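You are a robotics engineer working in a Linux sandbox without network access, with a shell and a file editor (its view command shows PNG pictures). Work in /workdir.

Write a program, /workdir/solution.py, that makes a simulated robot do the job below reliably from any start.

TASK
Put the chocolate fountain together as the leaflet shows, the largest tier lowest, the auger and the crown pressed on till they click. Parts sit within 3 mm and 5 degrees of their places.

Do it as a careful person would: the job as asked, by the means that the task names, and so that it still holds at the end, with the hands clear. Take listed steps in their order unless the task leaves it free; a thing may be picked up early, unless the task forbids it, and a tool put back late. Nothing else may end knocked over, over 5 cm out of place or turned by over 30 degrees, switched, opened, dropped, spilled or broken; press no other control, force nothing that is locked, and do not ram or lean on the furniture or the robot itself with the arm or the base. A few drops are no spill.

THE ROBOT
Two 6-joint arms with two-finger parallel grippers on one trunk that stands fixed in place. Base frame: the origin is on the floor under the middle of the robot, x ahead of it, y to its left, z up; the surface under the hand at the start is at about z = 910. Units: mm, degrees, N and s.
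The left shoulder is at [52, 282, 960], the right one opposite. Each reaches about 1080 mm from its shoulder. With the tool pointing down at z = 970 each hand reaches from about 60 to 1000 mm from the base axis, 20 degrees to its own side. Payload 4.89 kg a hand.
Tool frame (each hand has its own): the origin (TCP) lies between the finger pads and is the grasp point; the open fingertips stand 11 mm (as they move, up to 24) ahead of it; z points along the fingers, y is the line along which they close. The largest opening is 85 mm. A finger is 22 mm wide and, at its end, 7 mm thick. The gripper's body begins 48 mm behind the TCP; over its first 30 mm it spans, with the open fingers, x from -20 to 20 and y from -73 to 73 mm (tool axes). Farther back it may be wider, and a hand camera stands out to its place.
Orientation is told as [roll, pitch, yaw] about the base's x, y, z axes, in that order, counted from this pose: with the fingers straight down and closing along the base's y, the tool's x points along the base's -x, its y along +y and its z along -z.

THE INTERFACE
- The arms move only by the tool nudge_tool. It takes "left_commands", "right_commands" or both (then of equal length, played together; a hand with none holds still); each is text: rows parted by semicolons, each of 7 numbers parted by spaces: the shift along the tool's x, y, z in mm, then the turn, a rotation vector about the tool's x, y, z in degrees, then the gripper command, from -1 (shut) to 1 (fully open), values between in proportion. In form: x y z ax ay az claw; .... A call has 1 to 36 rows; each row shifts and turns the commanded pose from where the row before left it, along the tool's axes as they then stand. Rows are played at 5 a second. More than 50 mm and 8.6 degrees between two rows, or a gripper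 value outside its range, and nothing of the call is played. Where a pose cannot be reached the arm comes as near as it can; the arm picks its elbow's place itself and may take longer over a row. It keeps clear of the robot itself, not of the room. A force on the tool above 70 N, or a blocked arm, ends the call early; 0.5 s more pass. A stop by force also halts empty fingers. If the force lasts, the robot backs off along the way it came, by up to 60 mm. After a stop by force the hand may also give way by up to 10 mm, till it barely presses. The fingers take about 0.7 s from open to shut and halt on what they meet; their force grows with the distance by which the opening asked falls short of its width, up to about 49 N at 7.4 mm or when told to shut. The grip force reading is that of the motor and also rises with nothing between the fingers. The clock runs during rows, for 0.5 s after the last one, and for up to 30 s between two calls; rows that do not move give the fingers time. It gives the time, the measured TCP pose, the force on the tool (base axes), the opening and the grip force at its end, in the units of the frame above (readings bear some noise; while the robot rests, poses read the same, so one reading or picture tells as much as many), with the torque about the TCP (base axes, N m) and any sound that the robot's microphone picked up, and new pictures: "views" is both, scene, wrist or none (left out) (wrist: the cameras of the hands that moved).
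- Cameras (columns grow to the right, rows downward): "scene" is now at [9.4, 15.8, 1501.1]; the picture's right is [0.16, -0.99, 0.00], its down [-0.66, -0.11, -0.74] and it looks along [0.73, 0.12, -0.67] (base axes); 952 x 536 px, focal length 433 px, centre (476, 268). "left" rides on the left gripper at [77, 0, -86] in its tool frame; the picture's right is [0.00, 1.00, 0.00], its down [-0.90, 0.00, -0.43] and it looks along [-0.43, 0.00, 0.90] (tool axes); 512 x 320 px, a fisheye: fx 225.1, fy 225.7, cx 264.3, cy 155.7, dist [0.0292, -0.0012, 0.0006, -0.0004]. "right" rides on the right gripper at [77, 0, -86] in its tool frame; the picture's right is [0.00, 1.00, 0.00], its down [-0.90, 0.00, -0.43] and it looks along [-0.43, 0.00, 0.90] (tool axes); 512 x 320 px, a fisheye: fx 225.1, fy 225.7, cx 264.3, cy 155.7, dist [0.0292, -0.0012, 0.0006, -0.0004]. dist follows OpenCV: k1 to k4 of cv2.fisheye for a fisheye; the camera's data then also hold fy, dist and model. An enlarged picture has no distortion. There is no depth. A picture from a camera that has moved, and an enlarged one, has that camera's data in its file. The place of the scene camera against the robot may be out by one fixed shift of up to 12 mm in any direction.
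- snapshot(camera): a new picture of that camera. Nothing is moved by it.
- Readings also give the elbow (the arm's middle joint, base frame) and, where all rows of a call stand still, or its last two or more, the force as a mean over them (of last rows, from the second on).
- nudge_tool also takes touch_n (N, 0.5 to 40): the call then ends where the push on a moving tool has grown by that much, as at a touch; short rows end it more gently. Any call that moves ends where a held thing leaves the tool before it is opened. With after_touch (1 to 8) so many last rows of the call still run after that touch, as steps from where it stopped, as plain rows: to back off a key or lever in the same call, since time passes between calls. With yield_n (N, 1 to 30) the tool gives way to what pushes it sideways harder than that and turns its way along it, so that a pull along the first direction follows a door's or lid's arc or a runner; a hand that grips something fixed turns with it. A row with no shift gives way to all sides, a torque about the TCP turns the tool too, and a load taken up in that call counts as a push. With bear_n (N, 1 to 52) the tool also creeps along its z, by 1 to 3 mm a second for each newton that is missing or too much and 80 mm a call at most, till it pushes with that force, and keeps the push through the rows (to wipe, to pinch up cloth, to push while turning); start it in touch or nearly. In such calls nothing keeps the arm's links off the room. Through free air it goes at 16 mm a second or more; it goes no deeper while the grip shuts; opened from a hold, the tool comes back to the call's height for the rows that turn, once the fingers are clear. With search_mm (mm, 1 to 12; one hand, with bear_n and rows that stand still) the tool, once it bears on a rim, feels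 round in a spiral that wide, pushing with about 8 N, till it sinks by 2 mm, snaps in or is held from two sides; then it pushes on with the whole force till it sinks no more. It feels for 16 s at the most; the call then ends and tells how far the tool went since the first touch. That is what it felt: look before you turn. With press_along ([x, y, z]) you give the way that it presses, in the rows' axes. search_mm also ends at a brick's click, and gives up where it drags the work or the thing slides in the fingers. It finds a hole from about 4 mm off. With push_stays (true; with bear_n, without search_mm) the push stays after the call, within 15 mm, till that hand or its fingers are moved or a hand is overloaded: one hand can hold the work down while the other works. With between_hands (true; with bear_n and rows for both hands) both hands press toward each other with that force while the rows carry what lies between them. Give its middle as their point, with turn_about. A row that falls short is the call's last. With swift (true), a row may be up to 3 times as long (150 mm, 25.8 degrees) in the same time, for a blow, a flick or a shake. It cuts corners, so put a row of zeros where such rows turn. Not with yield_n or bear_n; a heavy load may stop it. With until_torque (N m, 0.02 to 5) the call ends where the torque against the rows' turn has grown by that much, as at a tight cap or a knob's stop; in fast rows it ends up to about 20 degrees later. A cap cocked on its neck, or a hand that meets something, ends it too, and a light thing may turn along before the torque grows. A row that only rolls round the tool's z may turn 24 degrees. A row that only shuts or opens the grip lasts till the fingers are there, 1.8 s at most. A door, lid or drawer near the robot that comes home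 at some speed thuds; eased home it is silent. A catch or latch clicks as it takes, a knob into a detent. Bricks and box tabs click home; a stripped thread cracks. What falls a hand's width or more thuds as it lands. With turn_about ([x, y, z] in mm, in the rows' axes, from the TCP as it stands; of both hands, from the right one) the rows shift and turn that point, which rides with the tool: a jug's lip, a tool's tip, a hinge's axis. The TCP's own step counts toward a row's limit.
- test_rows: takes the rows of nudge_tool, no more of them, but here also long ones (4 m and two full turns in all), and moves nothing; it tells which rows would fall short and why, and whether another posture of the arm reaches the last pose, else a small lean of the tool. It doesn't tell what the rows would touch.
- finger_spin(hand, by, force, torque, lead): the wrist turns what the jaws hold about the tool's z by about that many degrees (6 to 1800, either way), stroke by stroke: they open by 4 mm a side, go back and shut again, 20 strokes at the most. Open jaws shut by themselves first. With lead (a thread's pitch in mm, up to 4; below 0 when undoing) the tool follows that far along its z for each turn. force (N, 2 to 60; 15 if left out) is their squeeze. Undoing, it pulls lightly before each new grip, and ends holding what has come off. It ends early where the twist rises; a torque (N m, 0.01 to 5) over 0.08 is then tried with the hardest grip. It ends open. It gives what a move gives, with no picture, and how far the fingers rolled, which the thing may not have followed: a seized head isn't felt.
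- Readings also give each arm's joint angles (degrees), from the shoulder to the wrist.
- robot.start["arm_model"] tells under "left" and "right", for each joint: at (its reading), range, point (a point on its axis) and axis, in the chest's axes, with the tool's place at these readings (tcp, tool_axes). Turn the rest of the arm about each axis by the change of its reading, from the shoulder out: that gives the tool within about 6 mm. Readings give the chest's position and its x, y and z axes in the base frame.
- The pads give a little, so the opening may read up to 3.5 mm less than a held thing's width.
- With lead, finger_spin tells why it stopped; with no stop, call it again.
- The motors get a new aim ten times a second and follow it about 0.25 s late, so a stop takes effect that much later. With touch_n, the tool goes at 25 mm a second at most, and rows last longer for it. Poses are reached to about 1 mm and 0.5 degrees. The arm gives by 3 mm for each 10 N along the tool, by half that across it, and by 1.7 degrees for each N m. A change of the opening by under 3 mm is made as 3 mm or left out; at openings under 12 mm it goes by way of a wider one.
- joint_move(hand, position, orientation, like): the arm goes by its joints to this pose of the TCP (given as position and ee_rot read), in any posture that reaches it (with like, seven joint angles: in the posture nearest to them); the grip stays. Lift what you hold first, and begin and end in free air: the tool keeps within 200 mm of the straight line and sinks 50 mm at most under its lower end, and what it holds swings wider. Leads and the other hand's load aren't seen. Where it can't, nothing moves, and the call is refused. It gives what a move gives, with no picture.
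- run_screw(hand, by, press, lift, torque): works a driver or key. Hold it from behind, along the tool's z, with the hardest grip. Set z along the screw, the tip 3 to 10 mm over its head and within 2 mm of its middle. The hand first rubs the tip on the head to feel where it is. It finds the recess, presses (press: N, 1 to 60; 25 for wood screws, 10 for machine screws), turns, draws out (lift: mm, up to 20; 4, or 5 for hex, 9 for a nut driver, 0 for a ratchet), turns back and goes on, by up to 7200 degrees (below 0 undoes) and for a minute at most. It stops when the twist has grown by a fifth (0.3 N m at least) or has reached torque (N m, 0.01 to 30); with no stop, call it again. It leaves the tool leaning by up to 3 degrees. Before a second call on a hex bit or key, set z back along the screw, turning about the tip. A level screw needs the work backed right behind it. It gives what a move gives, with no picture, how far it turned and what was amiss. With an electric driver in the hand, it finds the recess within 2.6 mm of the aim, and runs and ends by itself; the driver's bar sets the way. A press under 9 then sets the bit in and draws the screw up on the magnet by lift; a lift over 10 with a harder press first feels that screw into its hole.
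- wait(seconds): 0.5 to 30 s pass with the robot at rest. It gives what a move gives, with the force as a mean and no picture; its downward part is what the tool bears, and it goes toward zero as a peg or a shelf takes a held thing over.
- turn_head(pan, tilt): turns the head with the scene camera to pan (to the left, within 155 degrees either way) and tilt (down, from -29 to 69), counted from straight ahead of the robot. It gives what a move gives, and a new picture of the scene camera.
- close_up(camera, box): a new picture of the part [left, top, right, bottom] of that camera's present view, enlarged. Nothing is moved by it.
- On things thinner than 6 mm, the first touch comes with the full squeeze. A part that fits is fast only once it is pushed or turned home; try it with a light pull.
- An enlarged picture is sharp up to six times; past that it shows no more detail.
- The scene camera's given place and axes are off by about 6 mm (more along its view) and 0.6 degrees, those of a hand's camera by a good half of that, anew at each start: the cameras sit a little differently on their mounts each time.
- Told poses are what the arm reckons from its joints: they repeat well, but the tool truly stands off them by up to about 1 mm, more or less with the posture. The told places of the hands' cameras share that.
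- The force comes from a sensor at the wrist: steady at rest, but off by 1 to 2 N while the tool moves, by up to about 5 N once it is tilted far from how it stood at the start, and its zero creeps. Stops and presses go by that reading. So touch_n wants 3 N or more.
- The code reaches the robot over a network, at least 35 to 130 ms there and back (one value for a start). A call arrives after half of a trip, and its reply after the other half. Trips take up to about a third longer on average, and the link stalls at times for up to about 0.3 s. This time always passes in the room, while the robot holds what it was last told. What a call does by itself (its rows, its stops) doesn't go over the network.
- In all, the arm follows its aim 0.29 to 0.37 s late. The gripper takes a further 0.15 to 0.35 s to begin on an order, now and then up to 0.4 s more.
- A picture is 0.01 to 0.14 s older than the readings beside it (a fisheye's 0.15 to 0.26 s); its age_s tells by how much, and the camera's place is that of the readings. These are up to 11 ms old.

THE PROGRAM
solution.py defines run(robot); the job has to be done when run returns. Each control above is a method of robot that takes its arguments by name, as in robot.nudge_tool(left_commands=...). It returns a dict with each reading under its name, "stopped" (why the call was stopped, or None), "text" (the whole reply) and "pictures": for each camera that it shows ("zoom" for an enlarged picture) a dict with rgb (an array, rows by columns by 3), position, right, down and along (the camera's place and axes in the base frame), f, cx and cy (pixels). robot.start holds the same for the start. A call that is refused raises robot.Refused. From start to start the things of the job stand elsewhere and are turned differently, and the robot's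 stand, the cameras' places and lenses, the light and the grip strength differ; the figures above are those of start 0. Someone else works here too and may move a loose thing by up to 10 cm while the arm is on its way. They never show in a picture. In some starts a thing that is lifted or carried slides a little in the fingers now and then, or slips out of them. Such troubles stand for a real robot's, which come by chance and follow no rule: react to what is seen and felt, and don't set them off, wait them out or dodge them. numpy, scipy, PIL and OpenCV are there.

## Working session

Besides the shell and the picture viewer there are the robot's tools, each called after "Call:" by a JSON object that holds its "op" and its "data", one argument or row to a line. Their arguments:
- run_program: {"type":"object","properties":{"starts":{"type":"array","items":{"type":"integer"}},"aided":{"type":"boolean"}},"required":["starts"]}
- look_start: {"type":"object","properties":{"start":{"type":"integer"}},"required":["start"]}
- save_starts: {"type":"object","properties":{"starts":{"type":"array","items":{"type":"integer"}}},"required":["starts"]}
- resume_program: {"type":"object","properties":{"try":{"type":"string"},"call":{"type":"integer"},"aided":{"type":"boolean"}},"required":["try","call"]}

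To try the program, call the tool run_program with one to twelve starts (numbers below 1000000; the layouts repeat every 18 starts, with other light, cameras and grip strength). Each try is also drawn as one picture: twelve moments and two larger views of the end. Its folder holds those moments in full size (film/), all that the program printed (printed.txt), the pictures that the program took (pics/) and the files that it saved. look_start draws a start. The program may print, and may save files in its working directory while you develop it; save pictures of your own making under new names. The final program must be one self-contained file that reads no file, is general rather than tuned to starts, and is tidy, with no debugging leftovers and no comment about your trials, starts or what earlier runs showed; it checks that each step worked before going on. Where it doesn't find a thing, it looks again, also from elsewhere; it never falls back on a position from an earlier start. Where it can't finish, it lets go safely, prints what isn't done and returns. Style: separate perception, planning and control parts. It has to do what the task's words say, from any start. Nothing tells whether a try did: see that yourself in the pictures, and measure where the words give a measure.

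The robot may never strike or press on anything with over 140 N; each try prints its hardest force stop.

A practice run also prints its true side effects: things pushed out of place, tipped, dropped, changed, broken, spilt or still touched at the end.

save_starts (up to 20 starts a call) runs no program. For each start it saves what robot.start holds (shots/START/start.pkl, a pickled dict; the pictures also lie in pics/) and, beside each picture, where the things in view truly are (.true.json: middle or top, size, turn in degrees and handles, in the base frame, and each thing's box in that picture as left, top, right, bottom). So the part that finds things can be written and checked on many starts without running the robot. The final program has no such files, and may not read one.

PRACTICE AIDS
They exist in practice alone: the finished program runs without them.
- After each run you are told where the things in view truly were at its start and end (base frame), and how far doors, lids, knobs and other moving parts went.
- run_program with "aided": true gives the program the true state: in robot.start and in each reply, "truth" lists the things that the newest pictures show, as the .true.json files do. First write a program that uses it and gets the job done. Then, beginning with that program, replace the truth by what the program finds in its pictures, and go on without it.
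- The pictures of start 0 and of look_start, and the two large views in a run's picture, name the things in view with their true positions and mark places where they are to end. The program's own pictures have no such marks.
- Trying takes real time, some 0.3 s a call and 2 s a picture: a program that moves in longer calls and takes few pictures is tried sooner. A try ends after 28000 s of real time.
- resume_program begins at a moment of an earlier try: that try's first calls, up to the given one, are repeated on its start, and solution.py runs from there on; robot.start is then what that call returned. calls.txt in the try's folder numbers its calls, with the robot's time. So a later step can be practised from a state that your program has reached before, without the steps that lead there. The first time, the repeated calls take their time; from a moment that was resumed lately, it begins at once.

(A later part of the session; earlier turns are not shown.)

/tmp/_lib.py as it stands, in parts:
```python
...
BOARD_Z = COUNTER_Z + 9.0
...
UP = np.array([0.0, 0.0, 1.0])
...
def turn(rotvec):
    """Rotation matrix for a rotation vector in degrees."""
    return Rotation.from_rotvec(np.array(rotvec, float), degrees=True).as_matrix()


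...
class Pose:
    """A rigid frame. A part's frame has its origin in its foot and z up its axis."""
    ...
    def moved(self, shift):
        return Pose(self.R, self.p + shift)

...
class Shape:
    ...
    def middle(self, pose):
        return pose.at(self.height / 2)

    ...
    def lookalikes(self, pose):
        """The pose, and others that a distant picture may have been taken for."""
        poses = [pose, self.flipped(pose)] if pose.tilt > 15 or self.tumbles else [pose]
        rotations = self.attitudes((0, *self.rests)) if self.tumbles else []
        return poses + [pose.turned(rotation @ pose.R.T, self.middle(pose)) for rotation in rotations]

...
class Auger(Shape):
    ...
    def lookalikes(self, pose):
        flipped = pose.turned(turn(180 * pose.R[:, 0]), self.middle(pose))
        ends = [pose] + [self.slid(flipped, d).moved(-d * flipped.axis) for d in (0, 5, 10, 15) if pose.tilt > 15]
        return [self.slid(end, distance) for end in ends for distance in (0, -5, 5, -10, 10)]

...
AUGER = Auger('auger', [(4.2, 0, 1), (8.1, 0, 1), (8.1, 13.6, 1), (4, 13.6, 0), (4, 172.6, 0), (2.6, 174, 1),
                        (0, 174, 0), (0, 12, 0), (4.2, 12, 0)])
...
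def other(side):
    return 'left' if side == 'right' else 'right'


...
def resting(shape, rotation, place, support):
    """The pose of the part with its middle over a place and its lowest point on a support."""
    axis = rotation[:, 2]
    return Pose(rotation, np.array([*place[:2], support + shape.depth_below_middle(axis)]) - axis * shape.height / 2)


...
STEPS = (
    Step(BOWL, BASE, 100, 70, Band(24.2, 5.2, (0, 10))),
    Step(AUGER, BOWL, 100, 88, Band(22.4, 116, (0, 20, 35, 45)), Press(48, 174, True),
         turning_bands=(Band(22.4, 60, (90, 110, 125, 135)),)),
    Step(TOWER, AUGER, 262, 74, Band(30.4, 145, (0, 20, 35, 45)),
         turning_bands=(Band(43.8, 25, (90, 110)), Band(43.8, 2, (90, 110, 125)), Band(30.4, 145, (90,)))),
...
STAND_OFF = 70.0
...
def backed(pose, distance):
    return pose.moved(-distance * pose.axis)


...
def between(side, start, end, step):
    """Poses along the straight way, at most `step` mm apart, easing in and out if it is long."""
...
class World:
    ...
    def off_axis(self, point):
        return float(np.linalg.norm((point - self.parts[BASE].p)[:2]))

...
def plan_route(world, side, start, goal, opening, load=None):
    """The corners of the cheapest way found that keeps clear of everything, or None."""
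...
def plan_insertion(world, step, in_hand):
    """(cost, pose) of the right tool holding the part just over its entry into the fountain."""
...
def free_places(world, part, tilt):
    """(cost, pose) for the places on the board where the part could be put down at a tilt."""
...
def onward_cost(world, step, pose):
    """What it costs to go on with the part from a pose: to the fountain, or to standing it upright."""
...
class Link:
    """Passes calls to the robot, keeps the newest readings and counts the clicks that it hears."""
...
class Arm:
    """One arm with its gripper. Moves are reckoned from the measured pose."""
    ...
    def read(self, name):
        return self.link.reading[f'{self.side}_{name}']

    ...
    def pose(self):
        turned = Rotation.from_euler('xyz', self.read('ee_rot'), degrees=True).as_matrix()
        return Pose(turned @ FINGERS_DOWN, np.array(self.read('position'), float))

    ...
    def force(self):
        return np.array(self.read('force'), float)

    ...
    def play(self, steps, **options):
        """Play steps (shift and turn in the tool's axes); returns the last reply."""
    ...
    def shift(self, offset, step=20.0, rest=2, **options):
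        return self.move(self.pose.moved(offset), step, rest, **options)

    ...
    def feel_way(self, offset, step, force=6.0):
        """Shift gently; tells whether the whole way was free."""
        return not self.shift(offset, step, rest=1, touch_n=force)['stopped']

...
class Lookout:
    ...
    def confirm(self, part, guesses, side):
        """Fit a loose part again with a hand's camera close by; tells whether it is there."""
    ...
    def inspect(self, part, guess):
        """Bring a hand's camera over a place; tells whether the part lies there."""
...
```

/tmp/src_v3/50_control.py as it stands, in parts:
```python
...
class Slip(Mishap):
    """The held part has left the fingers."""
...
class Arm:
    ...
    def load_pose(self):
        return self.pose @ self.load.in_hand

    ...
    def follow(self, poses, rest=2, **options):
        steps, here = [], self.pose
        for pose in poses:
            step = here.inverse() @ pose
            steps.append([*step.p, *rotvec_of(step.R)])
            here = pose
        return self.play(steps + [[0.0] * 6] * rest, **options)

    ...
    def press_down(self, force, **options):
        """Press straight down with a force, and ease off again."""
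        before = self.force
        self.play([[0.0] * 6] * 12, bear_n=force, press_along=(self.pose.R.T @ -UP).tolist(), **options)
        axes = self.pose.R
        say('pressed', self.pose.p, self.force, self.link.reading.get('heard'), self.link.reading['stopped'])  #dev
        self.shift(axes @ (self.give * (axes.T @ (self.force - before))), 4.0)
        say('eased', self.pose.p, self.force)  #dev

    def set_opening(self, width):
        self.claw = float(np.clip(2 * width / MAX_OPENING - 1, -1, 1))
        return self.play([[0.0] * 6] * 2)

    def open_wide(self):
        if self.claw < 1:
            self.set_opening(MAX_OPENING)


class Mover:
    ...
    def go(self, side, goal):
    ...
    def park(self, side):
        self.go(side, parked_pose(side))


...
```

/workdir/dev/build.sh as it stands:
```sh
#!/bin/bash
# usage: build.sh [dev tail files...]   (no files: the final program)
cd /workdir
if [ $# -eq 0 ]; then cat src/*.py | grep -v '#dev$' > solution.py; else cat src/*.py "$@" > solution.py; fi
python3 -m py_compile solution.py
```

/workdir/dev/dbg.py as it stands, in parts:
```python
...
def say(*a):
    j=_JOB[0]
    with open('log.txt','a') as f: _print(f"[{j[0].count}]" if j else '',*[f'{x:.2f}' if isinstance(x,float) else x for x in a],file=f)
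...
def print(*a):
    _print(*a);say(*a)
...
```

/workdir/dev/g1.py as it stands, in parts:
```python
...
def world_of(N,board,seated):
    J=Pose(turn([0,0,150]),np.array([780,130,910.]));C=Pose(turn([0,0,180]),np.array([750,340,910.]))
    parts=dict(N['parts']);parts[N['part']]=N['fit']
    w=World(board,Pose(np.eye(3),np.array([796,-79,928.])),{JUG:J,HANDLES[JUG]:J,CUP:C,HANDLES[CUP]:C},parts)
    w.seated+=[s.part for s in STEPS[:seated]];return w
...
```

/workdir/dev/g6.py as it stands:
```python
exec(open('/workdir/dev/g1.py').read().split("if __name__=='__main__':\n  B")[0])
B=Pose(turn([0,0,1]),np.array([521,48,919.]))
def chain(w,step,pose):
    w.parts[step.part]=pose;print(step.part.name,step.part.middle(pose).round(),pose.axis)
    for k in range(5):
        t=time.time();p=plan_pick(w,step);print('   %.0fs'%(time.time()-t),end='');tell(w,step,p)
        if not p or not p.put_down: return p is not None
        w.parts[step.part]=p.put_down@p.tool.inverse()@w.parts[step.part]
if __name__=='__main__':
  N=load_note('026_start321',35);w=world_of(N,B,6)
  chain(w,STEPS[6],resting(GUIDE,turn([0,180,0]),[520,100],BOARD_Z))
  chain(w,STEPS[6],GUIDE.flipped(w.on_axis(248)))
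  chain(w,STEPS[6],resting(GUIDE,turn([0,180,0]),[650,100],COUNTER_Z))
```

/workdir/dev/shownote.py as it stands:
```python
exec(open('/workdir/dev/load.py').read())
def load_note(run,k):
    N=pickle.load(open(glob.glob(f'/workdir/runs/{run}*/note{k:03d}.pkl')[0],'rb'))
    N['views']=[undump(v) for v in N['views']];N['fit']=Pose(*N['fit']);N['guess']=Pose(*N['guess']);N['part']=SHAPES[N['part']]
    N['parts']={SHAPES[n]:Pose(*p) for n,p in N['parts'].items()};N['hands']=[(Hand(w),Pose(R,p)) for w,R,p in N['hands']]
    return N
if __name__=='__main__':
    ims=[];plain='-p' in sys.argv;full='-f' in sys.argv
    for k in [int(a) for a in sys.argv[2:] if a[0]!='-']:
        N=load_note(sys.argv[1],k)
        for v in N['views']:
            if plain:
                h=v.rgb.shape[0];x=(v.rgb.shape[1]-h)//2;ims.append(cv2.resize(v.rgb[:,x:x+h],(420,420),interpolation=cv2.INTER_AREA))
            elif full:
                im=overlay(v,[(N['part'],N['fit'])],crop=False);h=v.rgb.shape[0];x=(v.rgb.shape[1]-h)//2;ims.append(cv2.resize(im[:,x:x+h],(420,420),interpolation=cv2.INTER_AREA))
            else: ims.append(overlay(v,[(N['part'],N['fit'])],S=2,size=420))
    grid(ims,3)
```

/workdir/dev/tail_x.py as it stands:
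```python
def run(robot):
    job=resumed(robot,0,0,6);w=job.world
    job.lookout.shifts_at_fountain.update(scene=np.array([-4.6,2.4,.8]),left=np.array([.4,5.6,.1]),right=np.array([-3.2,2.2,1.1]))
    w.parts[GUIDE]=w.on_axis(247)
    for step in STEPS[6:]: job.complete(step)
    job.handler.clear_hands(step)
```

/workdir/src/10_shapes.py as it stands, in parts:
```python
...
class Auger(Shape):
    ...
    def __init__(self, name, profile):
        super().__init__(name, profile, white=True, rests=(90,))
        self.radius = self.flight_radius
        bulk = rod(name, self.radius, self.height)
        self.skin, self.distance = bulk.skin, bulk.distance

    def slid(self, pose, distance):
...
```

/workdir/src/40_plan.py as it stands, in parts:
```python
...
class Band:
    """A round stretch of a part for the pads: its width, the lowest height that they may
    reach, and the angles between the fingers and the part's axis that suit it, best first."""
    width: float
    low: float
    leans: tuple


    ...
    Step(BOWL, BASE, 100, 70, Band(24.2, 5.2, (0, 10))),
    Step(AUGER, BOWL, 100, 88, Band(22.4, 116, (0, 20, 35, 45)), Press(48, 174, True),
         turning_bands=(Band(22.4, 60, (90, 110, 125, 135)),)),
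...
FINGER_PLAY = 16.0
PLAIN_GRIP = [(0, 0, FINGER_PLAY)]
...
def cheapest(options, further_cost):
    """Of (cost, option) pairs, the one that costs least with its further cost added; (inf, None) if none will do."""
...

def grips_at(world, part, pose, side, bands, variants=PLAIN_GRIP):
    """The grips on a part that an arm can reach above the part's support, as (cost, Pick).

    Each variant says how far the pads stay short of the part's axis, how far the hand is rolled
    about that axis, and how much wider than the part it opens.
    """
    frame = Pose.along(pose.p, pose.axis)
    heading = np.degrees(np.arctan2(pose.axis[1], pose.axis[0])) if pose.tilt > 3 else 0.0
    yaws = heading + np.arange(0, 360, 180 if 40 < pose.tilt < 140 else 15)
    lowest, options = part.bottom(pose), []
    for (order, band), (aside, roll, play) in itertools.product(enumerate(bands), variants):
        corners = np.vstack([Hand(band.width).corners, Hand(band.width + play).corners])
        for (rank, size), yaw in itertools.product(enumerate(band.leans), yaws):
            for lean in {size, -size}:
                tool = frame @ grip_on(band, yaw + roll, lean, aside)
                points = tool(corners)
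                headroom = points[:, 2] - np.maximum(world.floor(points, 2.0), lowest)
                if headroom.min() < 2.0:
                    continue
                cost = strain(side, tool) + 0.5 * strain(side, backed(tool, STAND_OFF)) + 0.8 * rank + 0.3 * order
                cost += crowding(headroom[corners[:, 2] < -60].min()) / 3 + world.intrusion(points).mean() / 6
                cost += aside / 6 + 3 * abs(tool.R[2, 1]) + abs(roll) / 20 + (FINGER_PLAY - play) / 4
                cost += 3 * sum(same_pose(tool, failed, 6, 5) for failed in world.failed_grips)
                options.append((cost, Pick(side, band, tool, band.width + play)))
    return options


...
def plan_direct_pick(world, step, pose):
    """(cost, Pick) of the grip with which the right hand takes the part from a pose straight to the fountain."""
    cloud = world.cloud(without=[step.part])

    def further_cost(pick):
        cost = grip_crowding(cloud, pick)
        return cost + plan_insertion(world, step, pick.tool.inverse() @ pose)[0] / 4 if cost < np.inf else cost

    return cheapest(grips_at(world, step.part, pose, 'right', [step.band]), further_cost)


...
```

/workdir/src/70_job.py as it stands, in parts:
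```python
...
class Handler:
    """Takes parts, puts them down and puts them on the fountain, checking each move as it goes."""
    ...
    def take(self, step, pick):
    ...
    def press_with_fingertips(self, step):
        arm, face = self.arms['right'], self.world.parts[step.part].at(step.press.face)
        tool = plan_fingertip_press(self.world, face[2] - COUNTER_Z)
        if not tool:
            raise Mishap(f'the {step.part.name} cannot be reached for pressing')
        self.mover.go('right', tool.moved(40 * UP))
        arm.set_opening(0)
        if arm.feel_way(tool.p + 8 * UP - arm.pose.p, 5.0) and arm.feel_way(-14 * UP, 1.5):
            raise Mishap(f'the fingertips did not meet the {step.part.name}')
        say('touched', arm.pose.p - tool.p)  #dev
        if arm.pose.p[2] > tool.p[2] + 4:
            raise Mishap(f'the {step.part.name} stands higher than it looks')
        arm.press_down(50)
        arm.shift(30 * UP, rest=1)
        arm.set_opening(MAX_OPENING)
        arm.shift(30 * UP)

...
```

```bash
cd /workdir && cat > dev/tail_p.py <<'E'
def run(robot):
    link=Link(robot);arm=Arm(link,'right');arm.claw=-1
    print(arm.pose.p,arm.force,arm.pose.axis,robot.start.get('stopped'))
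    z0=arm.pose.p[2]
    for k in range(16):
        r=arm.play([[*(arm.pose.R.T@(-1.5*UP)),0,0,0],[0]*6])
        print(k,'%.1f'%(arm.pose.p[2]-z0),arm.force,r.get('heard'),r['stopped'])
        if r['stopped'] or arm.force[2]>55: break
    arm.shift(40*UP)
E
dev/build.sh dev/dbg.py dev/tail_p.py
```

```text
(no output)
```

Call:
{"op": "resume_program", "data": {
  "try": "029_start2027",
  "call": 293
}}

```text
start 2027: the program ran to its end; ended at 655 s after 17 calls; force stops 0; side effects: none; picture: runs/031_start2027/film.png
truly, at the start (base frame, mm): fountain motor base middle [573.0, -378.0, 960.0], turned -90.0 degrees; fountain bowl middle [560.0, -194.0, 941.0], turned 87.0 degrees; fountain tower middle [684.0, -67.0, 1009.0], turned -103.0 degrees; large tier middle [544.0, 13.0, 934.0], turned -90.0 degrees; medium tier middle [557.0, 150.0, 934.0], turned 106.0 degrees; small tier middle [495.0, 336.0, 931.0], turned 20.0 degrees; auger guide middle [702.0, 13.0, 923.0], turned 84.0 degrees; auger middle [654.0, 95.0, 1006.0], turned -90.0 degrees; fountain crown middle [632.0, 303.0, 938.0], turned 83.0 degrees; orange half middle [770.0, -354.0, 940.0], turned 90.0 degrees; fountain parts board middle [584.0, 35.0, 922.0], turned -90.0 degrees; orange half middle [782.0, -437.0, 940.0], turned 90.0 degrees; serving board middle [780.0, -437.0, 916.0], turned 90.0 degrees; kitchen scale tare button middle [764.0, -135.0, 929.0], slid to -0.0 (shut 0.0, open 2.0); orange half middle [770.0, -520.0, 940.0], turned 90.0 degrees; cream jug middle [810.0, 142.0, 960.0], turned 150.0 degrees
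truly, at the end (base frame, mm): fountain motor base middle [573.0, -378.0, 960.0], turned -90.0 degrees; fountain bowl middle [577.0, -378.0, 1002.0], turned 73.0 degrees; fountain tower middle [577.0, -378.0, 1074.0], turned -117.0 degrees; large tier middle [577.0, -378.0, 1055.0], turned -177.0 degrees; medium tier middle [577.0, -379.0, 1091.0], turned 51.0 degrees; small tier middle [577.0, -378.0, 1125.0], turned -70.0 degrees; auger guide middle [577.0, -378.0, 1166.0], turned -30.0 degrees; auger middle [578.0, -378.0, 1085.0], turned -120.0 degrees; fountain crown middle [632.0, 303.0, 938.0], turned 83.0 degrees; orange half middle [770.0, -354.0, 940.0], turned 90.0 degrees; orange half middle [782.0, -437.0, 940.0], turned 90.0 degrees; serving board middle [780.0, -437.0, 916.0], turned 90.0 degrees; orange half middle [770.0, -520.0, 940.0], turned 90.0 degrees; leaflet middle [581.0, -718.0, 1043.0], turned -91.0 degrees; kitchen scale tare button middle [764.0, -135.0, 929.0], slid to -0.0 (shut 0.0, open 2.0); dessert spoon middle [839.0, -221.0, 914.0], turned 178.0 degrees
truly, parts that move: kitchen scale tare button slides from 0 (shut) to 2 (open) mm: -0 at the start, -0 to -0 on the way, -0 at the end; mixing left drawer slides from 0 (shut) to 355 (open) mm: 0 at the start, 0 to 0 on the way, 0 at the end; mill crank turns from 0 (shut) to 360 (open) degrees: 0 at the start, 0 to 0 on the way, 0 at the end; baking top drawer slides from 0 (shut) to 355 (open) mm: 0 at the start, 0 to 0 on the way, 0 at the end; baking second drawer slides from 0 (shut) to 355 (open) mm: 0 at the start, 0 to 0 on the way, 0 at the end
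[ 576.6 -378.1 1200.5] [0.5 0.  0.2] [ 0. -0. -1.] stopped in row 11 (right hand): the force on the tool changed by as much as was asked; the commanded pose now lies on the row's line, as far along as the tool got
0 0.0 [ 0.5 -0.4  4.3] None None
1 0.0 [ 0.5 -0.2  6.6] None None
2 0.0 [ 0.5 -0.1  8.9] None None
3 -1.9 [ 0.9 -0.3  9.6] None None
4 -2.0 [ 1.1 -0.7 13.2] None None
5 -2.0 [ 1.2 -0.7 15.4] None None
6 -2.0 [ 1.3 -0.7 19.9] None None
7 -2.0 [ 1.6 -0.9 22. ] None None
8 -2.0 [ 1.8 -0.9 26.7] None None
9 -2.0 [ 2.  -1.  28.8] None None
10 -2.1 [ 1.9 -1.1 33.3] None None
11 -2.1 [ 2.1 -1.2 35.4] None None
12 -2.1 [ 2.  -1.3 37.6] None None
13 -2.1 [-0.6 -1.4 42.3] None None
14 -2.1 [ 1.9 -1.3 44.4] None None
15 -2.1 [-0.4 -1.5 48.8] None None
```

```bash
cd /workdir && cat > dev/tail_p.py <<'E'
def run(robot):
    link=Link(robot);arm=Arm(link,'right');arm.claw=-1
    z0=arm.pose.p[2]
    def tell(r,tag): print(tag,'%.1f'%(arm.pose.p[2]-z0),arm.force,r.get('heard'),str(r['stopped'])[:80],r['clock'])
    for k in range(5):
        r=arm.play([[0.0]*6]*12,bear_n=50,press_along=(arm.pose.R.T@-UP).tolist());tell(r,'bear')
        arm.shift(0.42*arm.force[2]*UP+6*UP,4.0)
        arm.feel_way(-14*UP,1.5)
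    for k in range(3):
        for j in range(3):
            missing=50-arm.force[2]
            r=arm.shift(-0.4*missing*UP,2.0,rest=2);tell(r,'ramp')
        arm.shift(0.42*arm.force[2]*UP+6*UP,4.0)
        arm.feel_way(-14*UP,1.5)
    arm.shift(40*UP)
E
dev/build.sh dev/dbg.py dev/tail_p.py
```

```text
(no output)
```

Call:
{"op": "resume_program", "data": {
  "try": "029_start2027",
  "call": 293
}}

```text
start 2027: the program ran to its end; ended at 704 s after 31 calls; force stops 1, the hardest at 101 N; side effects: none; picture: runs/032_start2027/film.png
truly, at the start (base frame, mm): fountain motor base middle [573.0, -378.0, 960.0], turned -90.0 degrees; fountain bowl middle [560.0, -194.0, 941.0], turned 87.0 degrees; fountain tower middle [684.0, -67.0, 1009.0], turned -103.0 degrees; large tier middle [544.0, 13.0, 934.0], turned -90.0 degrees; medium tier middle [557.0, 150.0, 934.0], turned 106.0 degrees; small tier middle [495.0, 336.0, 931.0], turned 20.0 degrees; auger guide middle [702.0, 13.0, 923.0], turned 84.0 degrees; auger middle [654.0, 95.0, 1006.0], turned -90.0 degrees; fountain crown middle [632.0, 303.0, 938.0], turned 83.0 degrees; orange half middle [770.0, -354.0, 940.0], turned 90.0 degrees; fountain parts board middle [584.0, 35.0, 922.0], turned -90.0 degrees; orange half middle [782.0, -437.0, 940.0], turned 90.0 degrees; serving board middle [780.0, -437.0, 916.0], turned 90.0 degrees; kitchen scale tare button middle [764.0, -135.0, 929.0], slid to -0.0 (shut 0.0, open 2.0); orange half middle [770.0, -520.0, 940.0], turned 90.0 degrees; cream jug middle [810.0, 142.0, 960.0], turned 150.0 degrees
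truly, at the end (base frame, mm): fountain motor base middle [573.0, -378.0, 960.0], turned -90.0 degrees; fountain bowl middle [578.0, -379.0, 1002.0], turned 73.0 degrees; fountain tower middle [578.0, -378.0, 1074.0], turned -104.0 degrees; large tier middle [578.0, -378.0, 1055.0], turned -147.0 degrees; medium tier middle [578.0, -378.0, 1091.0], turned 57.0 degrees; small tier middle [578.0, -378.0, 1125.0], turned -62.0 degrees; auger guide middle [578.0, -378.0, 1166.0], turned -17.0 degrees; auger middle [578.0, -378.0, 1085.0], turned -120.0 degrees; fountain crown middle [632.0, 303.0, 938.0], turned 83.0 degrees; orange half middle [770.0, -354.0, 940.0], turned 90.0 degrees; orange half middle [782.0, -437.0, 940.0], turned 90.0 degrees; serving board middle [780.0, -437.0, 916.0], turned 90.0 degrees; orange half middle [770.0, -520.0, 940.0], turned 90.0 degrees; leaflet middle [581.0, -718.0, 1043.0], turned -91.0 degrees; kitchen scale tare button middle [764.0, -135.0, 929.0], slid to -0.0 (shut 0.0, open 2.0); dessert spoon middle [839.0, -221.0, 914.0], turned 178.0 degrees
truly, parts that move: kitchen scale tare button slides from 0 (shut) to 2 (open) mm: -0 at the start, -0 to -0 on the way, -0 at the end; mixing left drawer slides from 0 (shut) to 355 (open) mm: 0 at the start, 0 to 0 on the way, 0 at the end
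bear -1.9 [1.2 0.1 2.1] None stopped in row 8 (right hand): the force on the tool passed its limit at 101 N ( 636.9
bear -1.9 [ 0.6 -1.9 49.3] None None 643.8
bear -2.0 [ 0.5 -1.7 49.6] None None 651.3
bear -1.9 [ 0.9  0.5 49.1] None None 658.8
bear -1.9 [-1.7 -1.5 50.3] None None 666.3
ramp -1.9 [ 1.6  0.4 43.8] None None 674.0
ramp -1.9 [-0.6  0.5 48.3] None None 675.5
ramp -1.9 [ 1.4  0.3 50.4] None None 676.8
ramp -1.9 [ 1.6 -1.7 43.9] None None 684.4
ramp -1.9 [-0.6 -1.8 48.4] None None 685.9
ramp -1.9 [ 1.3 -1.8 50.6] None None 687.3
ramp -1.9 [ 2.   0.5 44.3] None None 694.9
ramp -1.9 [ 1.8 -1.4 48.8] None None 696.5
ramp -1.9 [ 1.9 -1.4 48.9] None None 697.8
```

```bash
cd /workdir && cat dev/g1.py | head -40; cat > dev/h2.py <<'E'
exec(open('/workdir/dev/g6.py').read().split("if __name__=='__main__':\n  N")[0])
N=load_note('030_start2016',7);print(N['tag'],N['part'].name)
B=Pose(turn([0,0,0]),np.array([584,185,919.]))
w=world_of(N,B,1)
pose=resting(AUGER,turn([0,0,-30])@turn([0,90,0]),[616,-38],BOARD_Z)
chain(w,STEPS[1],pose)
step=STEPS[1]
pl=free_places(w,AUGER,0);print(len(pl),[round(onward_cost(w,step,p),1) for c,p in pl])
E
python3 dev/h2.py
```

```text
exec(open('/workdir/dev/shownote.py').read().split("if __name__")[0])
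def world_of(N,board,seated):
    J=Pose(turn([0,0,150]),np.array([780,130,910.]));C=Pose(turn([0,0,180]),np.array([750,340,910.]))
    parts=dict(N['parts']);parts[N['part']]=N['fit']
    w=World(board,Pose(np.eye(3),np.array([796,-79,928.])),{JUG:J,HANDLES[JUG]:J,CUP:C,HANDLES[CUP]:C},parts)
    w.seated+=[s.part for s in STEPS[:seated]];return w
def tell(w,step,p):
    if not p: return print('  none')
    pose=w.parts[step.part];loc=pose.inverse()@p.tool
    put=None if p.put_down is None else p.put_down@loc.inverse()
    print('  ',p.side,p.band.width,p.band.low,'open',p.opening,'lean %.0f roll %.0f'%(angle_between(p.tool.axis,-pose.axis),np.degrees(np.arcsin(p.tool.R[2,1]))),'tool',p.tool.axis,'put',put and (put.p,put.axis))
if __name__=='__main__':
  B=Pose(turn([0,0,1]),np.array([521,48,919.]))
  for k in (34,35,36,37,38,39):
    N=load_note('026_start321',k);w=world_of(N,B,6);print(k,N['guess'].p,N['guess'].axis,'->',N['fit'].p,N['fit'].axis)
    t=time.time();tell(w,STEPS[6],plan_pick(w,STEPS[6]));print('   t',time.time()-t)
    w.parts[GUIDE]=N['guess'];tell(w,STEPS[6],plan_pick(w,STEPS[6]))
confirm auger
auger [616. -38. 927.] [ 0.87 -0.5   0.  ]
   2s   left 22.4 60 open 38.4 lean 90 roll 0 tool [ 0. -0. -1.] put (array([548.66,  13.5 , 927.1 ]), array([ 0.87, -0.5 ,  0.  ]))
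   2s   left 22.4 60 open 38.4 lean 90 roll 0 tool [ 0.  0. -1.] put (array([548.66,  13.5 , 927.1 ]), array([ 0.87, -0.5 ,  0.  ]))
   2s   left 22.4 60 open 38.4 lean 90 roll -0 tool [-0. -0. -1.] put (array([548.66,  13.5 , 927.1 ]), array([ 0.87, -0.5 ,  0.  ]))
   2s   left 22.4 60 open 38.4 lean 90 roll -0 tool [ 0. -0. -1.] put (array([548.66,  13.5 , 927.1 ]), array([ 0.87, -0.5 ,  0.  ]))
   2s   left 22.4 60 open 38.4 lean 90 roll 0 tool [-0.  0. -1.] put (array([548.66,  13.5 , 927.1 ]), array([ 0.87, -0.5 ,  0.  ]))
9 [np.float64(0.0), np.float64(0.0), np.float64(0.0), np.float64(0.0), np.float64(0.0), np.float64(0.0), np.float64(0.0), np.float64(0.0), np.float64(0.1)]
```

```bash
cd /workdir && cat > dev/sub.py <<'E'
def sub(f,a,b):
    s=open('/workdir/src/'+f).read()
    assert s.count(a)==1,(f,a,s.count(a))
    open('/workdir/src/'+f,'w').write(s.replace(a,b))
E
python3 - <<'E'
exec(open('dev/sub.py').read())
sub('10_shapes.py',"""        self.skin, self.distance = bulk.skin, bulk.distance
""","""        self.skin, self.distance, self.depth_below_middle = bulk.skin, bulk.distance, bulk.depth_below_middle
""")
sub('40_plan.py','''    """A round stretch of a part for the pads: its width, the lowest height that they may
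    reach, and the angles between the fingers and the part's axis that suit it, best first."""
    width: float
    low: float
    leans: tuple
''','''    """A round stretch of a part for the pads: its width, the lowest height that they may reach,
    the angles between the fingers and the part's axis that suit it, and how far short of that
    axis the pads' middle may stay while the part is put on, each best first."""
    width: float
    low: float
    leans: tuple
    asides: tuple = (0,)
''')
sub('40_plan.py',"Band(22.4, 116, (0, 20, 35, 45)), Press","Band(22.4, 116, (0, 20, 35, 45), (0, 7, 9)), Press")
sub('40_plan.py',"""    return cheapest(grips_at(world, step.part, pose, 'right', [step.band]), further_cost)
""","""    variants = [(aside, 0, FINGER_PLAY) for aside in step.band.asides]
    return cheapest(grips_at(world, step.part, pose, 'right', [step.band], variants), further_cost)
""")
sub('40_plan.py',"def grips_at(world, part, pose, side, bands, variants=PLAIN_GRIP):","def grips_at(world, part, pose, side, bands, variants):")
sub('50_control.py','''        axes = self.pose.R
        self.shift(axes @ (self.give * (axes.T @ (self.force - before))), 4.0)
''','''        self.ease_off(before)

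    def press_slowly(self, force):
        """Let the push on the fingertips grow to a force so slowly that what gives way is not thrown home."""
        before = self.force
        for _ in range(4):
            missing = force - (self.force - before)[2]
            if missing < 2 or self.shift(-0.95 * self.give[2] * missing * UP, 2.0)['stopped']:
                break
        say('pressed slowly', self.pose.p, self.force, self.link.reading.get('heard'))  #dev
        self.ease_off(before)

    def ease_off(self, force_when_free):
        axes = self.pose.R
        self.shift(axes @ (self.give * (axes.T @ (self.force - force_when_free))), 4.0)
''')
sub('70_job.py',"arm.press_down(50)","arm.press_slowly(50)")
E
sed -n 10,32p src/70_job.py; python3 dev/h2.py; grep -h -A8 "== auger" runs/028*/log.txt | grep gripped
```

```text
    def __init__(self, mover, lookout):
        self.mover, self.lookout = mover, lookout
        self.arms, self.world = mover.arms, mover.world

    def approach(self, step):
        """Bring a hand before the part and measure it there. Returns the grip to take."""
        part = step.part
        for _ in range(3):
            pick, planned = plan_pick(self.world, step), self.world.parts[part]
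            if not pick:
                raise Mishap(f'no grip found for the {part.name}')
            self.mover.park(other(pick.side))
            self.arms[pick.side].open_wide()
            self.mover.go(pick.side, backed(pick.tool, STAND_OFF))
            if not self.lookout.confirm(part, part.lookalikes(planned) if part.tumbles else [planned], pick.side):
                break
            found = self.world.parts[part]
            if np.linalg.norm(found.p - planned.p) < 5 and angle_between(found.axis, planned.axis) < 4:
                return replace(pick, tool=correction(planned, found) @ pick.tool)
        raise Mishap(f'the {part.name} is not where it was')

    def take(self, step, pick):
        arm, part, pose = self.arms[pick.side], step.part, self.world.parts[step.part]
confirm auger
auger [616. -38. 930.] [ 0.87 -0.5   0.  ]
   5s   right 22.4 60 open 38.4 lean 90 roll 0 tool [ 0. -0. -1.] put (array([619.34, -23.5 , 930.2 ]), array([-0.87,  0.5 ,  0.  ]))
   0s   right 22.4 116 open 38.4 lean 35 roll 0 tool [ 0.71 -0.41 -0.57] put None
9 [np.float64(0.0), np.float64(0.0), np.float64(0.0), np.float64(0.0), np.float64(0.0), np.float64(0.0), np.float64(0.0), np.float64(0.0), np.float64(0.1)]
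[70] gripped right 21.70 42.90 [-0.6  1.   0. ] [ 0.01 -0.21 -0.65]
[66] gripped right 21.60 39.00 [-0.2  0.   0.5] [0.09 0.1  0.2 ]
[70] gripped right 22.50 41.00 [0.4 0.1 0.7] [ 0.54 -0.15 -0.  ]
[66] gripped right 22.40 44.80 [ 2.3 -1.4 -0.2] [-0.4   0.15 -0.43]
[69] gripped right 21.60 37.60 [-0.3  0.5  0.8] [ 0.4  -0.34  0.7 ]
[66] gripped right 22.30 42.90 [-0.1  0.4  0.4] [-0.09  0.2  -0.1 ]
[66] gripped right 22.30 44.70 [ 0.4 -0.1 -0.2] [-0.54  0.16 -0.12]
[70] gripped right 22.40 36.80 [-0.3  0.   0.4] [-0.46  0.42 -0.7 ]
[68] gripped right 22.50 36.30 [0.1 0.2 0.3] [-0.01 -0.    0.6 ]
[65] gripped right 22.40 39.80 [ 1.1  0.9 -0.2] [-0.39 -0.9  -0.16]
[64] gripped right 21.60 51.50 [0.8 0.  0.6] [ 1.11 -0.03 -0.  ]
[69] gripped right 21.60 48.70 [0.2 0.7 1.1] [-0.09  0.36 -0.2 ]Traceback (most recent call last):
  File "<stdin>", line 24, in <module>
  File "<string>", line 3, in sub
AssertionError: ('50_control.py', '        axes = self.pose.R\n        self.shift(axes @ (self.give * (axes.T @ (self.force - before))), 4.0)\n', 0)
```

```bash
cd /workdir && python3 - <<'E'
exec(open('dev/sub.py').read())
sub('50_control.py','''        axes = self.pose.R
''','')
sub('50_control.py','''        self.shift(axes @ (self.give * (axes.T @ (self.force - before))), 4.0)
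''','''        self.ease_off(before)

    def press_slowly(self, force):
        """Let the push on the fingertips grow to a force, so slowly that what gives way is not thrown home."""
        before = self.force
        for _ in range(4):
            missing = force - (self.force - before)[2]
            if missing < 2 or self.shift(-0.95 * self.give[2] * missing * UP, 2.0)['stopped']:
                break
        say('pressed slowly', self.pose.p, self.force, self.link.reading.get('heard'))  #dev
        self.ease_off(before)

    def ease_off(self, force_when_free):
        axes = self.pose.R
        self.shift(axes @ (self.give * (axes.T @ (self.force - force_when_free))), 4.0)
''')
sub('70_job.py',"arm.press_down(50)","arm.press_slowly(50)")
sub('70_job.py','''    def approach(self, step):
        """Bring a hand before the part and measure it there. Returns the grip to take."""
''','''    def stand_before(self, pick):
        self.mover.park(other(pick.side))
        self.arms[pick.side].open_wide()
        self.mover.go(pick.side, backed(pick.tool, STAND_OFF))

    def approach(self, step):
        """Bring a hand before the part and measure it from there, else from above. Returns the grip to take."""
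''')
sub('70_job.py','''            self.mover.park(other(pick.side))
            self.arms[pick.side].open_wide()
            self.mover.go(pick.side, backed(pick.tool, STAND_OFF))
            if not self.lookout.confirm(part, part.lookalikes(planned) if part.tumbles else [planned], pick.side):
                break
''','''            self.stand_before(pick)
            guesses = part.lookalikes(planned) if part.tumbles else [planned]
            if not (self.lookout.confirm(part, guesses, pick.side) or self.lookout.inspect(part, planned)):
                break
''')
sub('70_job.py','''                return replace(pick, tool=correction''','''                self.stand_before(pick)
                return replace(pick, tool=correction''')
E
sed -n 98,125p src/50_control.py
cat > dev/tail_drop.py <<'E'
# practice only: the fingers are opened on purpose part of the way along a carry
import os
_rng=np.random.default_rng();_DROPS={}
_line_up=Handler.line_up
def _dropping(self,step):
    if _DROPS.get(step.part.name,0)>0:
        _DROPS[step.part.name]-=1
        arm=self.arms['right'];hover=plan_insertion(self.world,step,arm.load.in_hand)[1]
        corners=plan_route(self.world,'right',arm.pose,hover.moved(15*UP),arm.width,arm.load)
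        poses=[p for a,b in zip([arm.pose]+corners,corners) for p in between('right',a,b,40.0)]
        ok=[k for k,p in enumerate(poses) if self.world.off_axis(step.part.middle(p@arm.load.in_hand))>CLEAR]
        k=int(_rng.choice(ok));arm.follow(poses[:k+1],rest=0)
        print('DROP',step.part.name,k,len(poses),arm.load_pose.p.round())
        arm.set_opening(arm.load.width+8)
        raise Slip('dropped on purpose')
    _line_up(self,step)
Handler.line_up=_dropping
_run=run
def run(robot):
    _DROPS.update(WANT);_run(robot)
E
echo "CLEAR=130;WANT={'auger':2};STEPS=STEPS[:3]" > dev/tail_x.py; dev/build.sh dev/dbg.py dev/tail_drop.py dev/tail_x.py
```

```text
        return not self.shift(offset, step, rest=1, touch_n=force)['stopped']

    def press_down(self, force, **options):
        """Press straight down with a force, and ease off again."""
        before = self.force
        self.play([[0.0] * 6] * 12, bear_n=force, press_along=(self.pose.R.T @ -UP).tolist(), **options)
        say('pressed', self.pose.p, self.force, self.link.reading.get('heard'), self.link.reading['stopped'])  #dev
        self.ease_off(before)

    def press_slowly(self, force):
        """Let the push on the fingertips grow to a force, so slowly that what gives way is not thrown home."""
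        before = self.force
        for _ in range(4):
            missing = force - (self.force - before)[2]
            if missing < 2 or self.shift(-0.95 * self.give[2] * missing * UP, 2.0)['stopped']:
                break
        say('pressed slowly', self.pose.p, self.force, self.link.reading.get('heard'))  #dev
        self.ease_off(before)

    def ease_off(self, force_when_free):
        axes = self.pose.R
        self.shift(axes @ (self.give * (axes.T @ (self.force - force_when_free))), 4.0)
        say('eased', self.pose.p, self.force)  #dev

    def set_opening(self, width):
        self.claw = float(np.clip(2 * width / MAX_OPENING - 1, -1, 1))
        return self.play([[0.0] * 6] * 2)
```

Call:
{"op": "run_program", "data": {
  "starts": [2016,2024,2027,2022,2033,2019]
}}

```text
start 2016: the program ran to its end; ended at 348 s after 162 calls; force stops 0; side effects: none; picture: runs/033_start2016/film.png
truly, at the start (base frame, mm): fountain motor base middle [603.0, -236.0, 960.0], turned -90.0 degrees; fountain bowl middle [546.0, -29.0, 941.0], turned -174.0 degrees; fountain tower middle [654.0, 155.0, 1009.0], turned -90.0 degrees; large tier middle [544.0, 163.0, 934.0], turned -90.0 degrees; medium tier middle [512.0, 347.0, 934.0], turned 61.0 degrees; small tier middle [523.0, 485.0, 932.0], turned 147.0 degrees; auger guide middle [703.0, 58.0, 922.0], turned 54.0 degrees; auger middle [654.0, 245.0, 1006.0], turned -90.0 degrees; fountain crown middle [656.0, 317.0, 938.0], turned -34.0 degrees; fountain parts board middle [584.0, 185.0, 922.0], turned -90.0 degrees; cream jug middle [810.0, 292.0, 960.0], turned 150.0 degrees; bean cup middle [777.0, 490.0, 948.0], turned -180.0 degrees
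truly, at the end (base frame, mm): fountain motor base middle [603.0, -236.0, 960.0], turned -90.0 degrees; fountain bowl middle [607.0, -237.0, 1002.0], turned 160.0 degrees; fountain tower middle [607.0, -237.0, 1074.0], turned -120.0 degrees; large tier middle [544.0, 163.0, 934.0], turned -90.0 degrees; medium tier middle [512.0, 347.0, 934.0], turned 61.0 degrees; small tier middle [523.0, 485.0, 932.0], turned 147.0 degrees; auger guide middle [703.0, 58.0, 922.0], turned 54.0 degrees; auger middle [607.0, -236.0, 1085.0], turned 154.0 degrees; fountain crown middle [656.0, 317.0, 938.0], turned -34.0 degrees; leaflet middle [593.0, -553.0, 1043.0], turned -91.0 degrees
truly, parts that move: baking top drawer slides from 0 (shut) to 355 (open) mm: 0 at the start, 0 to 0 on the way, 0 at the end; kitchen scale tare button slides from 0 (shut) to 2 (open) mm: -0 at the start, -0 to -0 on the way, -0 at the end; mill crank turns from 0 (shut) to 360 (open) degrees: 0 at the start, 0 to 0 on the way, 0 at the end; mixing left drawer slides from 0 (shut) to 355 (open) mm: 0 at the start, 0 to 0 on the way, 0 at the end
DROP auger 21 31 [ 588.  -28. 1024.]
auger, attempt 1: dropped on purpose
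DROP auger 8 17 [ 586.  -91. 1024.]
auger, attempt 2: dropped on purpose
The fountain is put together.

start 2024: the program ran to its end; ended at 384 s after 191 calls; force stops 0; side effects: none; picture: runs/033_start2024/film.png
truly, at the start (base frame, mm): fountain motor base middle [524.0, -434.0, 960.0], turned -5.0 degrees; fountain bowl middle [568.0, -232.0, 941.0], turned -92.0 degrees; fountain tower middle [796.0, -115.0, 949.0], turned 93.0 degrees; large tier middle [535.0, -57.0, 934.0], turned -92.0 degrees; medium tier middle [502.0, 77.0, 934.0], turned 85.0 degrees; small tier middle [535.0, 219.0, 934.0], turned -119.0 degrees; auger guide middle [616.0, 102.0, 928.0], turned 16.0 degrees; auger middle [647.0, 21.0, 1006.0], turned -92.0 degrees; fountain crown middle [671.0, 217.0, 938.0], turned 179.0 degrees; fountain parts board middle [575.0, -37.0, 922.0], turned -92.0 degrees
truly, at the end (base frame, mm): fountain motor base middle [524.0, -434.0, 960.0], turned -5.0 degrees; fountain bowl middle [525.0, -430.0, 1002.0], turned -87.0 degrees; fountain tower middle [525.0, -429.0, 1074.0], turned 165.0 degrees; large tier middle [535.0, -57.0, 934.0], turned -92.0 degrees; medium tier middle [502.0, 77.0, 934.0], turned 85.0 degrees; small tier middle [535.0, 219.0, 934.0], turned -119.0 degrees; auger guide middle [616.0, 102.0, 928.0], turned 16.0 degrees; auger middle [524.0, -430.0, 1085.0], turned -112.0 degrees; fountain crown middle [671.0, 217.0, 938.0], turned 179.0 degrees
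truly, parts that move: kitchen scale tare button slides from 0 (shut) to 2 (open) mm: -0 at the start, -0 to -0 on the way, -0 at the end; mixing left drawer slides from 0 (shut) to 355 (open) mm: 0 at the start, 0 to 0 on the way, 0 at the end; baking top drawer slides from 0 (shut) to 355 (open) mm: 0 at the start, 0 to 0 on the way, 0 at the end
DROP auger 10 20 [ 544. -250. 1013.]
auger, attempt 1: dropped on purpose
DROP auger 1 12 [ 535. -256.  982.]
auger, attempt 2: dropped on purpose
The fountain is put together.

start 2027: the program ran to its end; ended at 386 s after 197 calls; force stops 0; side effects: none; picture: runs/033_start2027/film.png
truly, at the start (base frame, mm): fountain motor base middle [573.0, -378.0, 960.0], turned -90.0 degrees; fountain bowl middle [560.0, -194.0, 941.0], turned 87.0 degrees; fountain tower middle [684.0, -67.0, 1009.0], turned -103.0 degrees; large tier middle [544.0, 13.0, 934.0], turned -90.0 degrees; medium tier middle [557.0, 150.0, 934.0], turned 106.0 degrees; small tier middle [495.0, 336.0, 931.0], turned 20.0 degrees; auger guide middle [702.0, 13.0, 923.0], turned 84.0 degrees; auger middle [654.0, 95.0, 1006.0], turned -90.0 degrees; fountain crown middle [632.0, 303.0, 938.0], turned 83.0 degrees; orange half middle [770.0, -354.0, 940.0], turned 90.0 degrees; fountain parts board middle [584.0, 35.0, 922.0], turned -90.0 degrees; orange half middle [782.0, -437.0, 940.0], turned 90.0 degrees; serving board middle [780.0, -437.0, 916.0], turned 90.0 degrees; kitchen scale tare button middle [764.0, -135.0, 929.0], slid to -0.0 (shut 0.0, open 2.0); orange half middle [770.0, -520.0, 940.0], turned 90.0 degrees; cream jug middle [810.0, 142.0, 960.0], turned 150.0 degrees
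truly, at the end (base frame, mm): fountain motor base middle [573.0, -378.0, 960.0], turned -90.0 degrees; fountain bowl middle [577.0, -379.0, 1002.0], turned 73.0 degrees; fountain tower middle [577.0, -378.0, 1074.0], turned -107.0 degrees; large tier middle [544.0, 13.0, 934.0], turned -90.0 degrees; medium tier middle [557.0, 150.0, 934.0], turned 106.0 degrees; small tier middle [495.0, 336.0, 931.0], turned 20.0 degrees; auger guide middle [702.0, 13.0, 923.0], turned 84.0 degrees; auger middle [578.0, -378.0, 1085.0], turned -111.0 degrees; fountain crown middle [632.0, 303.0, 938.0], turned 83.0 degrees; leaflet middle [581.0, -718.0, 1043.0], turned -91.0 degrees
truly, parts that move: kitchen scale tare button slides from 0 (shut) to 2 (open) mm: -0 at the start, -0 to -0 on the way, -0 at the end; mixing left drawer slides from 0 (shut) to 355 (open) mm: 0 at the start, 0 to 0 on the way, 0 at the end; mill crank turns from 0 (shut) to 360 (open) degrees: 0 at the start, 0 to 0 on the way, 0 at the end; baking top drawer slides from 0 (shut) to 355 (open) mm: 0 at the start, 0 to 0 on the way, 0 at the end
DROP auger 8 24 [595. -57. 964.]
auger, attempt 1: dropped on purpose
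DROP auger 8 16 [ 578. -246. 1028.]
auger, attempt 2: dropped on purpose
tower, attempt 1: the tower slipped from the fingers
The fountain is put together.

start 2022: the program ran to its end; ended at 358 s after 182 calls; force stops 0; side effects: none; picture: runs/033_start2022/film.png
truly, at the start (base frame, mm): fountain motor base middle [500.0, -421.0, 960.0], turned -93.0 degrees; fountain bowl middle [484.0, -210.0, 941.0], turned -90.0 degrees; fountain tower middle [587.0, -55.0, 1009.0], turned -13.0 degrees; large tier middle [444.0, -37.0, 934.0], turned -90.0 degrees; medium tier middle [404.0, 100.0, 934.0], turned -113.0 degrees; small tier middle [392.0, 260.0, 932.0], turned 150.0 degrees; auger guide middle [511.0, 290.0, 919.0], turned -118.0 degrees; auger middle [554.0, 45.0, 1006.0], turned -90.0 degrees; fountain crown middle [588.0, 129.0, 938.0], turned 179.0 degrees; kitchen scale tare button middle [664.0, -185.0, 929.0], slid to -0.0 (shut 0.0, open 2.0); orange half middle [670.0, -404.0, 940.0], turned 90.0 degrees; fountain parts board middle [484.0, -15.0, 922.0], turned -90.0 degrees; dessert spoon middle [739.0, -272.0, 914.0], turned 178.0 degrees; kitchen scale middle [750.0, -130.0, 919.0], turned -90.0 degrees; orange half middle [682.0, -487.0, 940.0], turned 90.0 degrees; serving board middle [680.0, -487.0, 916.0], turned 90.0 degrees
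truly, at the end (base frame, mm): fountain motor base middle [500.0, -421.0, 960.0], turned -93.0 degrees; fountain bowl middle [505.0, -421.0, 1002.0], turned -104.0 degrees; fountain tower middle [505.0, -421.0, 1074.0], turned -29.0 degrees; large tier middle [444.0, -37.0, 934.0], turned -90.0 degrees; medium tier middle [404.0, 100.0, 934.0], turned -113.0 degrees; small tier middle [392.0, 260.0, 932.0], turned 150.0 degrees; auger guide middle [511.0, 290.0, 919.0], turned -118.0 degrees; auger middle [504.0, -421.0, 1085.0], turned -106.0 degrees; fountain crown middle [588.0, 129.0, 938.0], turned 179.0 degrees; leaflet middle [481.0, -731.0, 1043.0], turned -88.0 degrees; orange half middle [670.0, -404.0, 940.0], turned 90.0 degrees; orange half middle [682.0, -487.0, 940.0], turned 90.0 degrees; orange half middle [670.0, -570.0, 940.0], turned 90.0 degrees
truly, parts that move: kitchen scale tare button slides from 0 (shut) to 2 (open) mm: -0 at the start, -0 to -0 on the way, -0 at the end; mill crank turns from 0 (shut) to 360 (open) degrees: 0 at the start, 0 to 0 on the way, 0 at the end; grounds drawer slides from 0 (shut) to 80 (open) mm: 0 at the start, 0 to 0 on the way, 0 at the end; press arm turns from -62 (shut) to 0 (open) degrees: -61.8 at the start, -61.8 to -61.8 on the way, -61.8 at the end; mixing left drawer slides from 0 (shut) to 355 (open) mm: 0 at the start, 0 to 0 on the way, 0 at the end; baking top drawer slides from 0 (shut) to 355 (open) mm: 0 at the start, 0 to 0 on the way, 0 at the end
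DROP auger 14 24 [ 508. -235. 1011.]
auger, attempt 1: dropped on purpose
DROP auger 2 14 [ 510. -234.  988.]
auger, attempt 2: dropped on purpose
The fountain is put together.

start 2033: the program ran to its end; ended at 1019 s after 334 calls; force stops 0; side effects: none; picture: runs/033_start2033/film.png
truly, at the start (base frame, mm): fountain motor base middle [673.0, -281.0, 960.0], turned -85.0 degrees; fountain bowl middle [701.0, -66.0, 941.0], turned 46.0 degrees; fountain tower middle [762.0, 138.0, 1009.0], turned -16.0 degrees; large tier middle [625.0, 130.0, 934.0], turned -5.0 degrees; medium tier middle [623.0, 258.0, 934.0], turned -89.0 degrees; small tier middle [627.0, 394.0, 934.0], turned 93.0 degrees; auger guide middle [719.0, 310.0, 928.0], turned -57.0 degrees; auger middle [742.0, 201.0, 1006.0], turned -89.0 degrees; fountain crown middle [726.0, 445.0, 934.0], turned 17.0 degrees
truly, at the end (base frame, mm): fountain motor base middle [673.0, -281.0, 960.0], turned -85.0 degrees; fountain bowl middle [677.0, -282.0, 1002.0], turned 32.0 degrees; fountain tower middle [762.0, 138.0, 1009.0], turned -16.0 degrees; large tier middle [625.0, 130.0, 934.0], turned -5.0 degrees; medium tier middle [623.0, 258.0, 934.0], turned -89.0 degrees; small tier middle [627.0, 394.0, 934.0], turned 93.0 degrees; auger guide middle [719.0, 310.0, 928.0], turned -57.0 degrees; auger middle [815.0, 168.0, 927.0], turned 90.0 degrees; fountain crown middle [726.0, 445.0, 934.0], turned 17.0 degrees; leaflet middle [682.0, -637.0, 1043.0], turned -89.0 degrees
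truly, parts that move: kitchen scale tare button slides from 0 (shut) to 2 (open) mm: -0 at the start, -0 to -0 on the way, -0 at the end; mixing left drawer slides from 0 (shut) to 355 (open) mm: 0 at the start, 0 to 0 on the way, 0 at the end; baking top drawer slides from 0 (shut) to 355 (open) mm: 0 at the start, 0 to 0 on the way, 0 at the end; mill crank turns from 0 (shut) to 360 (open) degrees: 0 at the start, 0 to 0 on the way, 0 at the end; grounds drawer slides from 0 (shut) to 80 (open) mm: 0 at the start, 0 to 0 on the way, 0 at the end
DROP auger 0 24 [732. 203. 960.]
auger, attempt 1: dropped on purpose
auger, attempt 2: no grip found for the auger
auger, attempt 3: no grip found for the auger
auger, attempt 4: no grip found for the auger
auger, attempt 5: no grip found for the auger
auger, attempt 6: no grip found for the auger
auger, attempt 7: no grip found for the auger
auger, attempt 8: no grip found for the auger
Not done: the auger could not be put on. Not in place: auger, tower.

start 2019: the program ran to its end; ended at 1018 s after 377 calls; force stops 0; side effects: cf auger on the floor; cf auger is still touched; picture: runs/033_start2019/film.png
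truly, at the start (base frame, mm): fountain motor base middle [503.0, -277.0, 960.0], turned 2.0 degrees; fountain bowl middle [508.0, -99.0, 941.0], turned 176.0 degrees; fountain tower middle [742.0, 29.0, 949.0], turned 87.0 degrees; large tier middle [454.0, 94.0, 934.0], turned -15.0 degrees; medium tier middle [474.0, 239.0, 934.0], turned -90.0 degrees; small tier middle [418.0, 401.0, 931.0], turned 135.0 degrees; auger guide middle [625.0, 130.0, 928.0], turned 101.0 degrees; auger middle [592.0, 182.0, 1006.0], turned -90.0 degrees; fountain crown middle [576.0, 391.0, 938.0], turned 12.0 degrees; fountain parts board middle [522.0, 121.0, 922.0], turned -90.0 degrees; cream jug middle [760.0, 242.0, 960.0], turned 150.0 degrees; kitchen scale tare button middle [714.0, -35.0, 929.0], slid to -0.0 (shut 0.0, open 2.0); bean cup middle [727.0, 440.0, 948.0], turned -180.0 degrees; orange half middle [720.0, -254.0, 940.0], turned 90.0 degrees
truly, at the end (base frame, mm): fountain motor base middle [503.0, -277.0, 960.0], turned 2.0 degrees; fountain bowl middle [504.0, -274.0, 1002.0], turned 160.0 degrees; fountain tower middle [742.0, 29.0, 949.0], turned 87.0 degrees; large tier middle [454.0, 94.0, 934.0], turned -15.0 degrees; medium tier middle [474.0, 239.0, 934.0], turned -90.0 degrees; small tier middle [418.0, 401.0, 931.0], turned 135.0 degrees; auger guide middle [625.0, 130.0, 928.0], turned 101.0 degrees; auger middle [146.0, -167.0, 67.0], turned -80.0 degrees; fountain crown middle [576.0, 391.0, 938.0], turned 12.0 degrees; leaflet middle [533.0, -617.0, 1043.0], turned -87.0 degrees
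truly, parts that move: kitchen scale tare button slides from 0 (shut) to 2 (open) mm: -0 at the start, -0 to -0 on the way, -0 at the end; baking top drawer slides from 0 (shut) to 355 (open) mm: 0 at the start, 0 to 0 on the way, 0 at the end; mill crank turns from 0 (shut) to 360 (open) degrees: 0 at the start, 0 to 0 on the way, 0 at the end; mixing left drawer slides from 0 (shut) to 355 (open) mm: 0 at the start, 0 to 0 on the way, 0 at the end
DROP auger 10 20 [ 511.  -93. 1012.]
auger, attempt 1: dropped on purpose
auger, attempt 2: the auger is not found
auger, attempt 3: the auger is not found
auger, attempt 4: the auger is not found
auger, attempt 5: the auger is not found
auger, attempt 6: the auger is not found
auger, attempt 7: the auger is not found
auger, attempt 8: the auger is not found
Not done: the auger could not be put on. Not in place: auger, tower.
```

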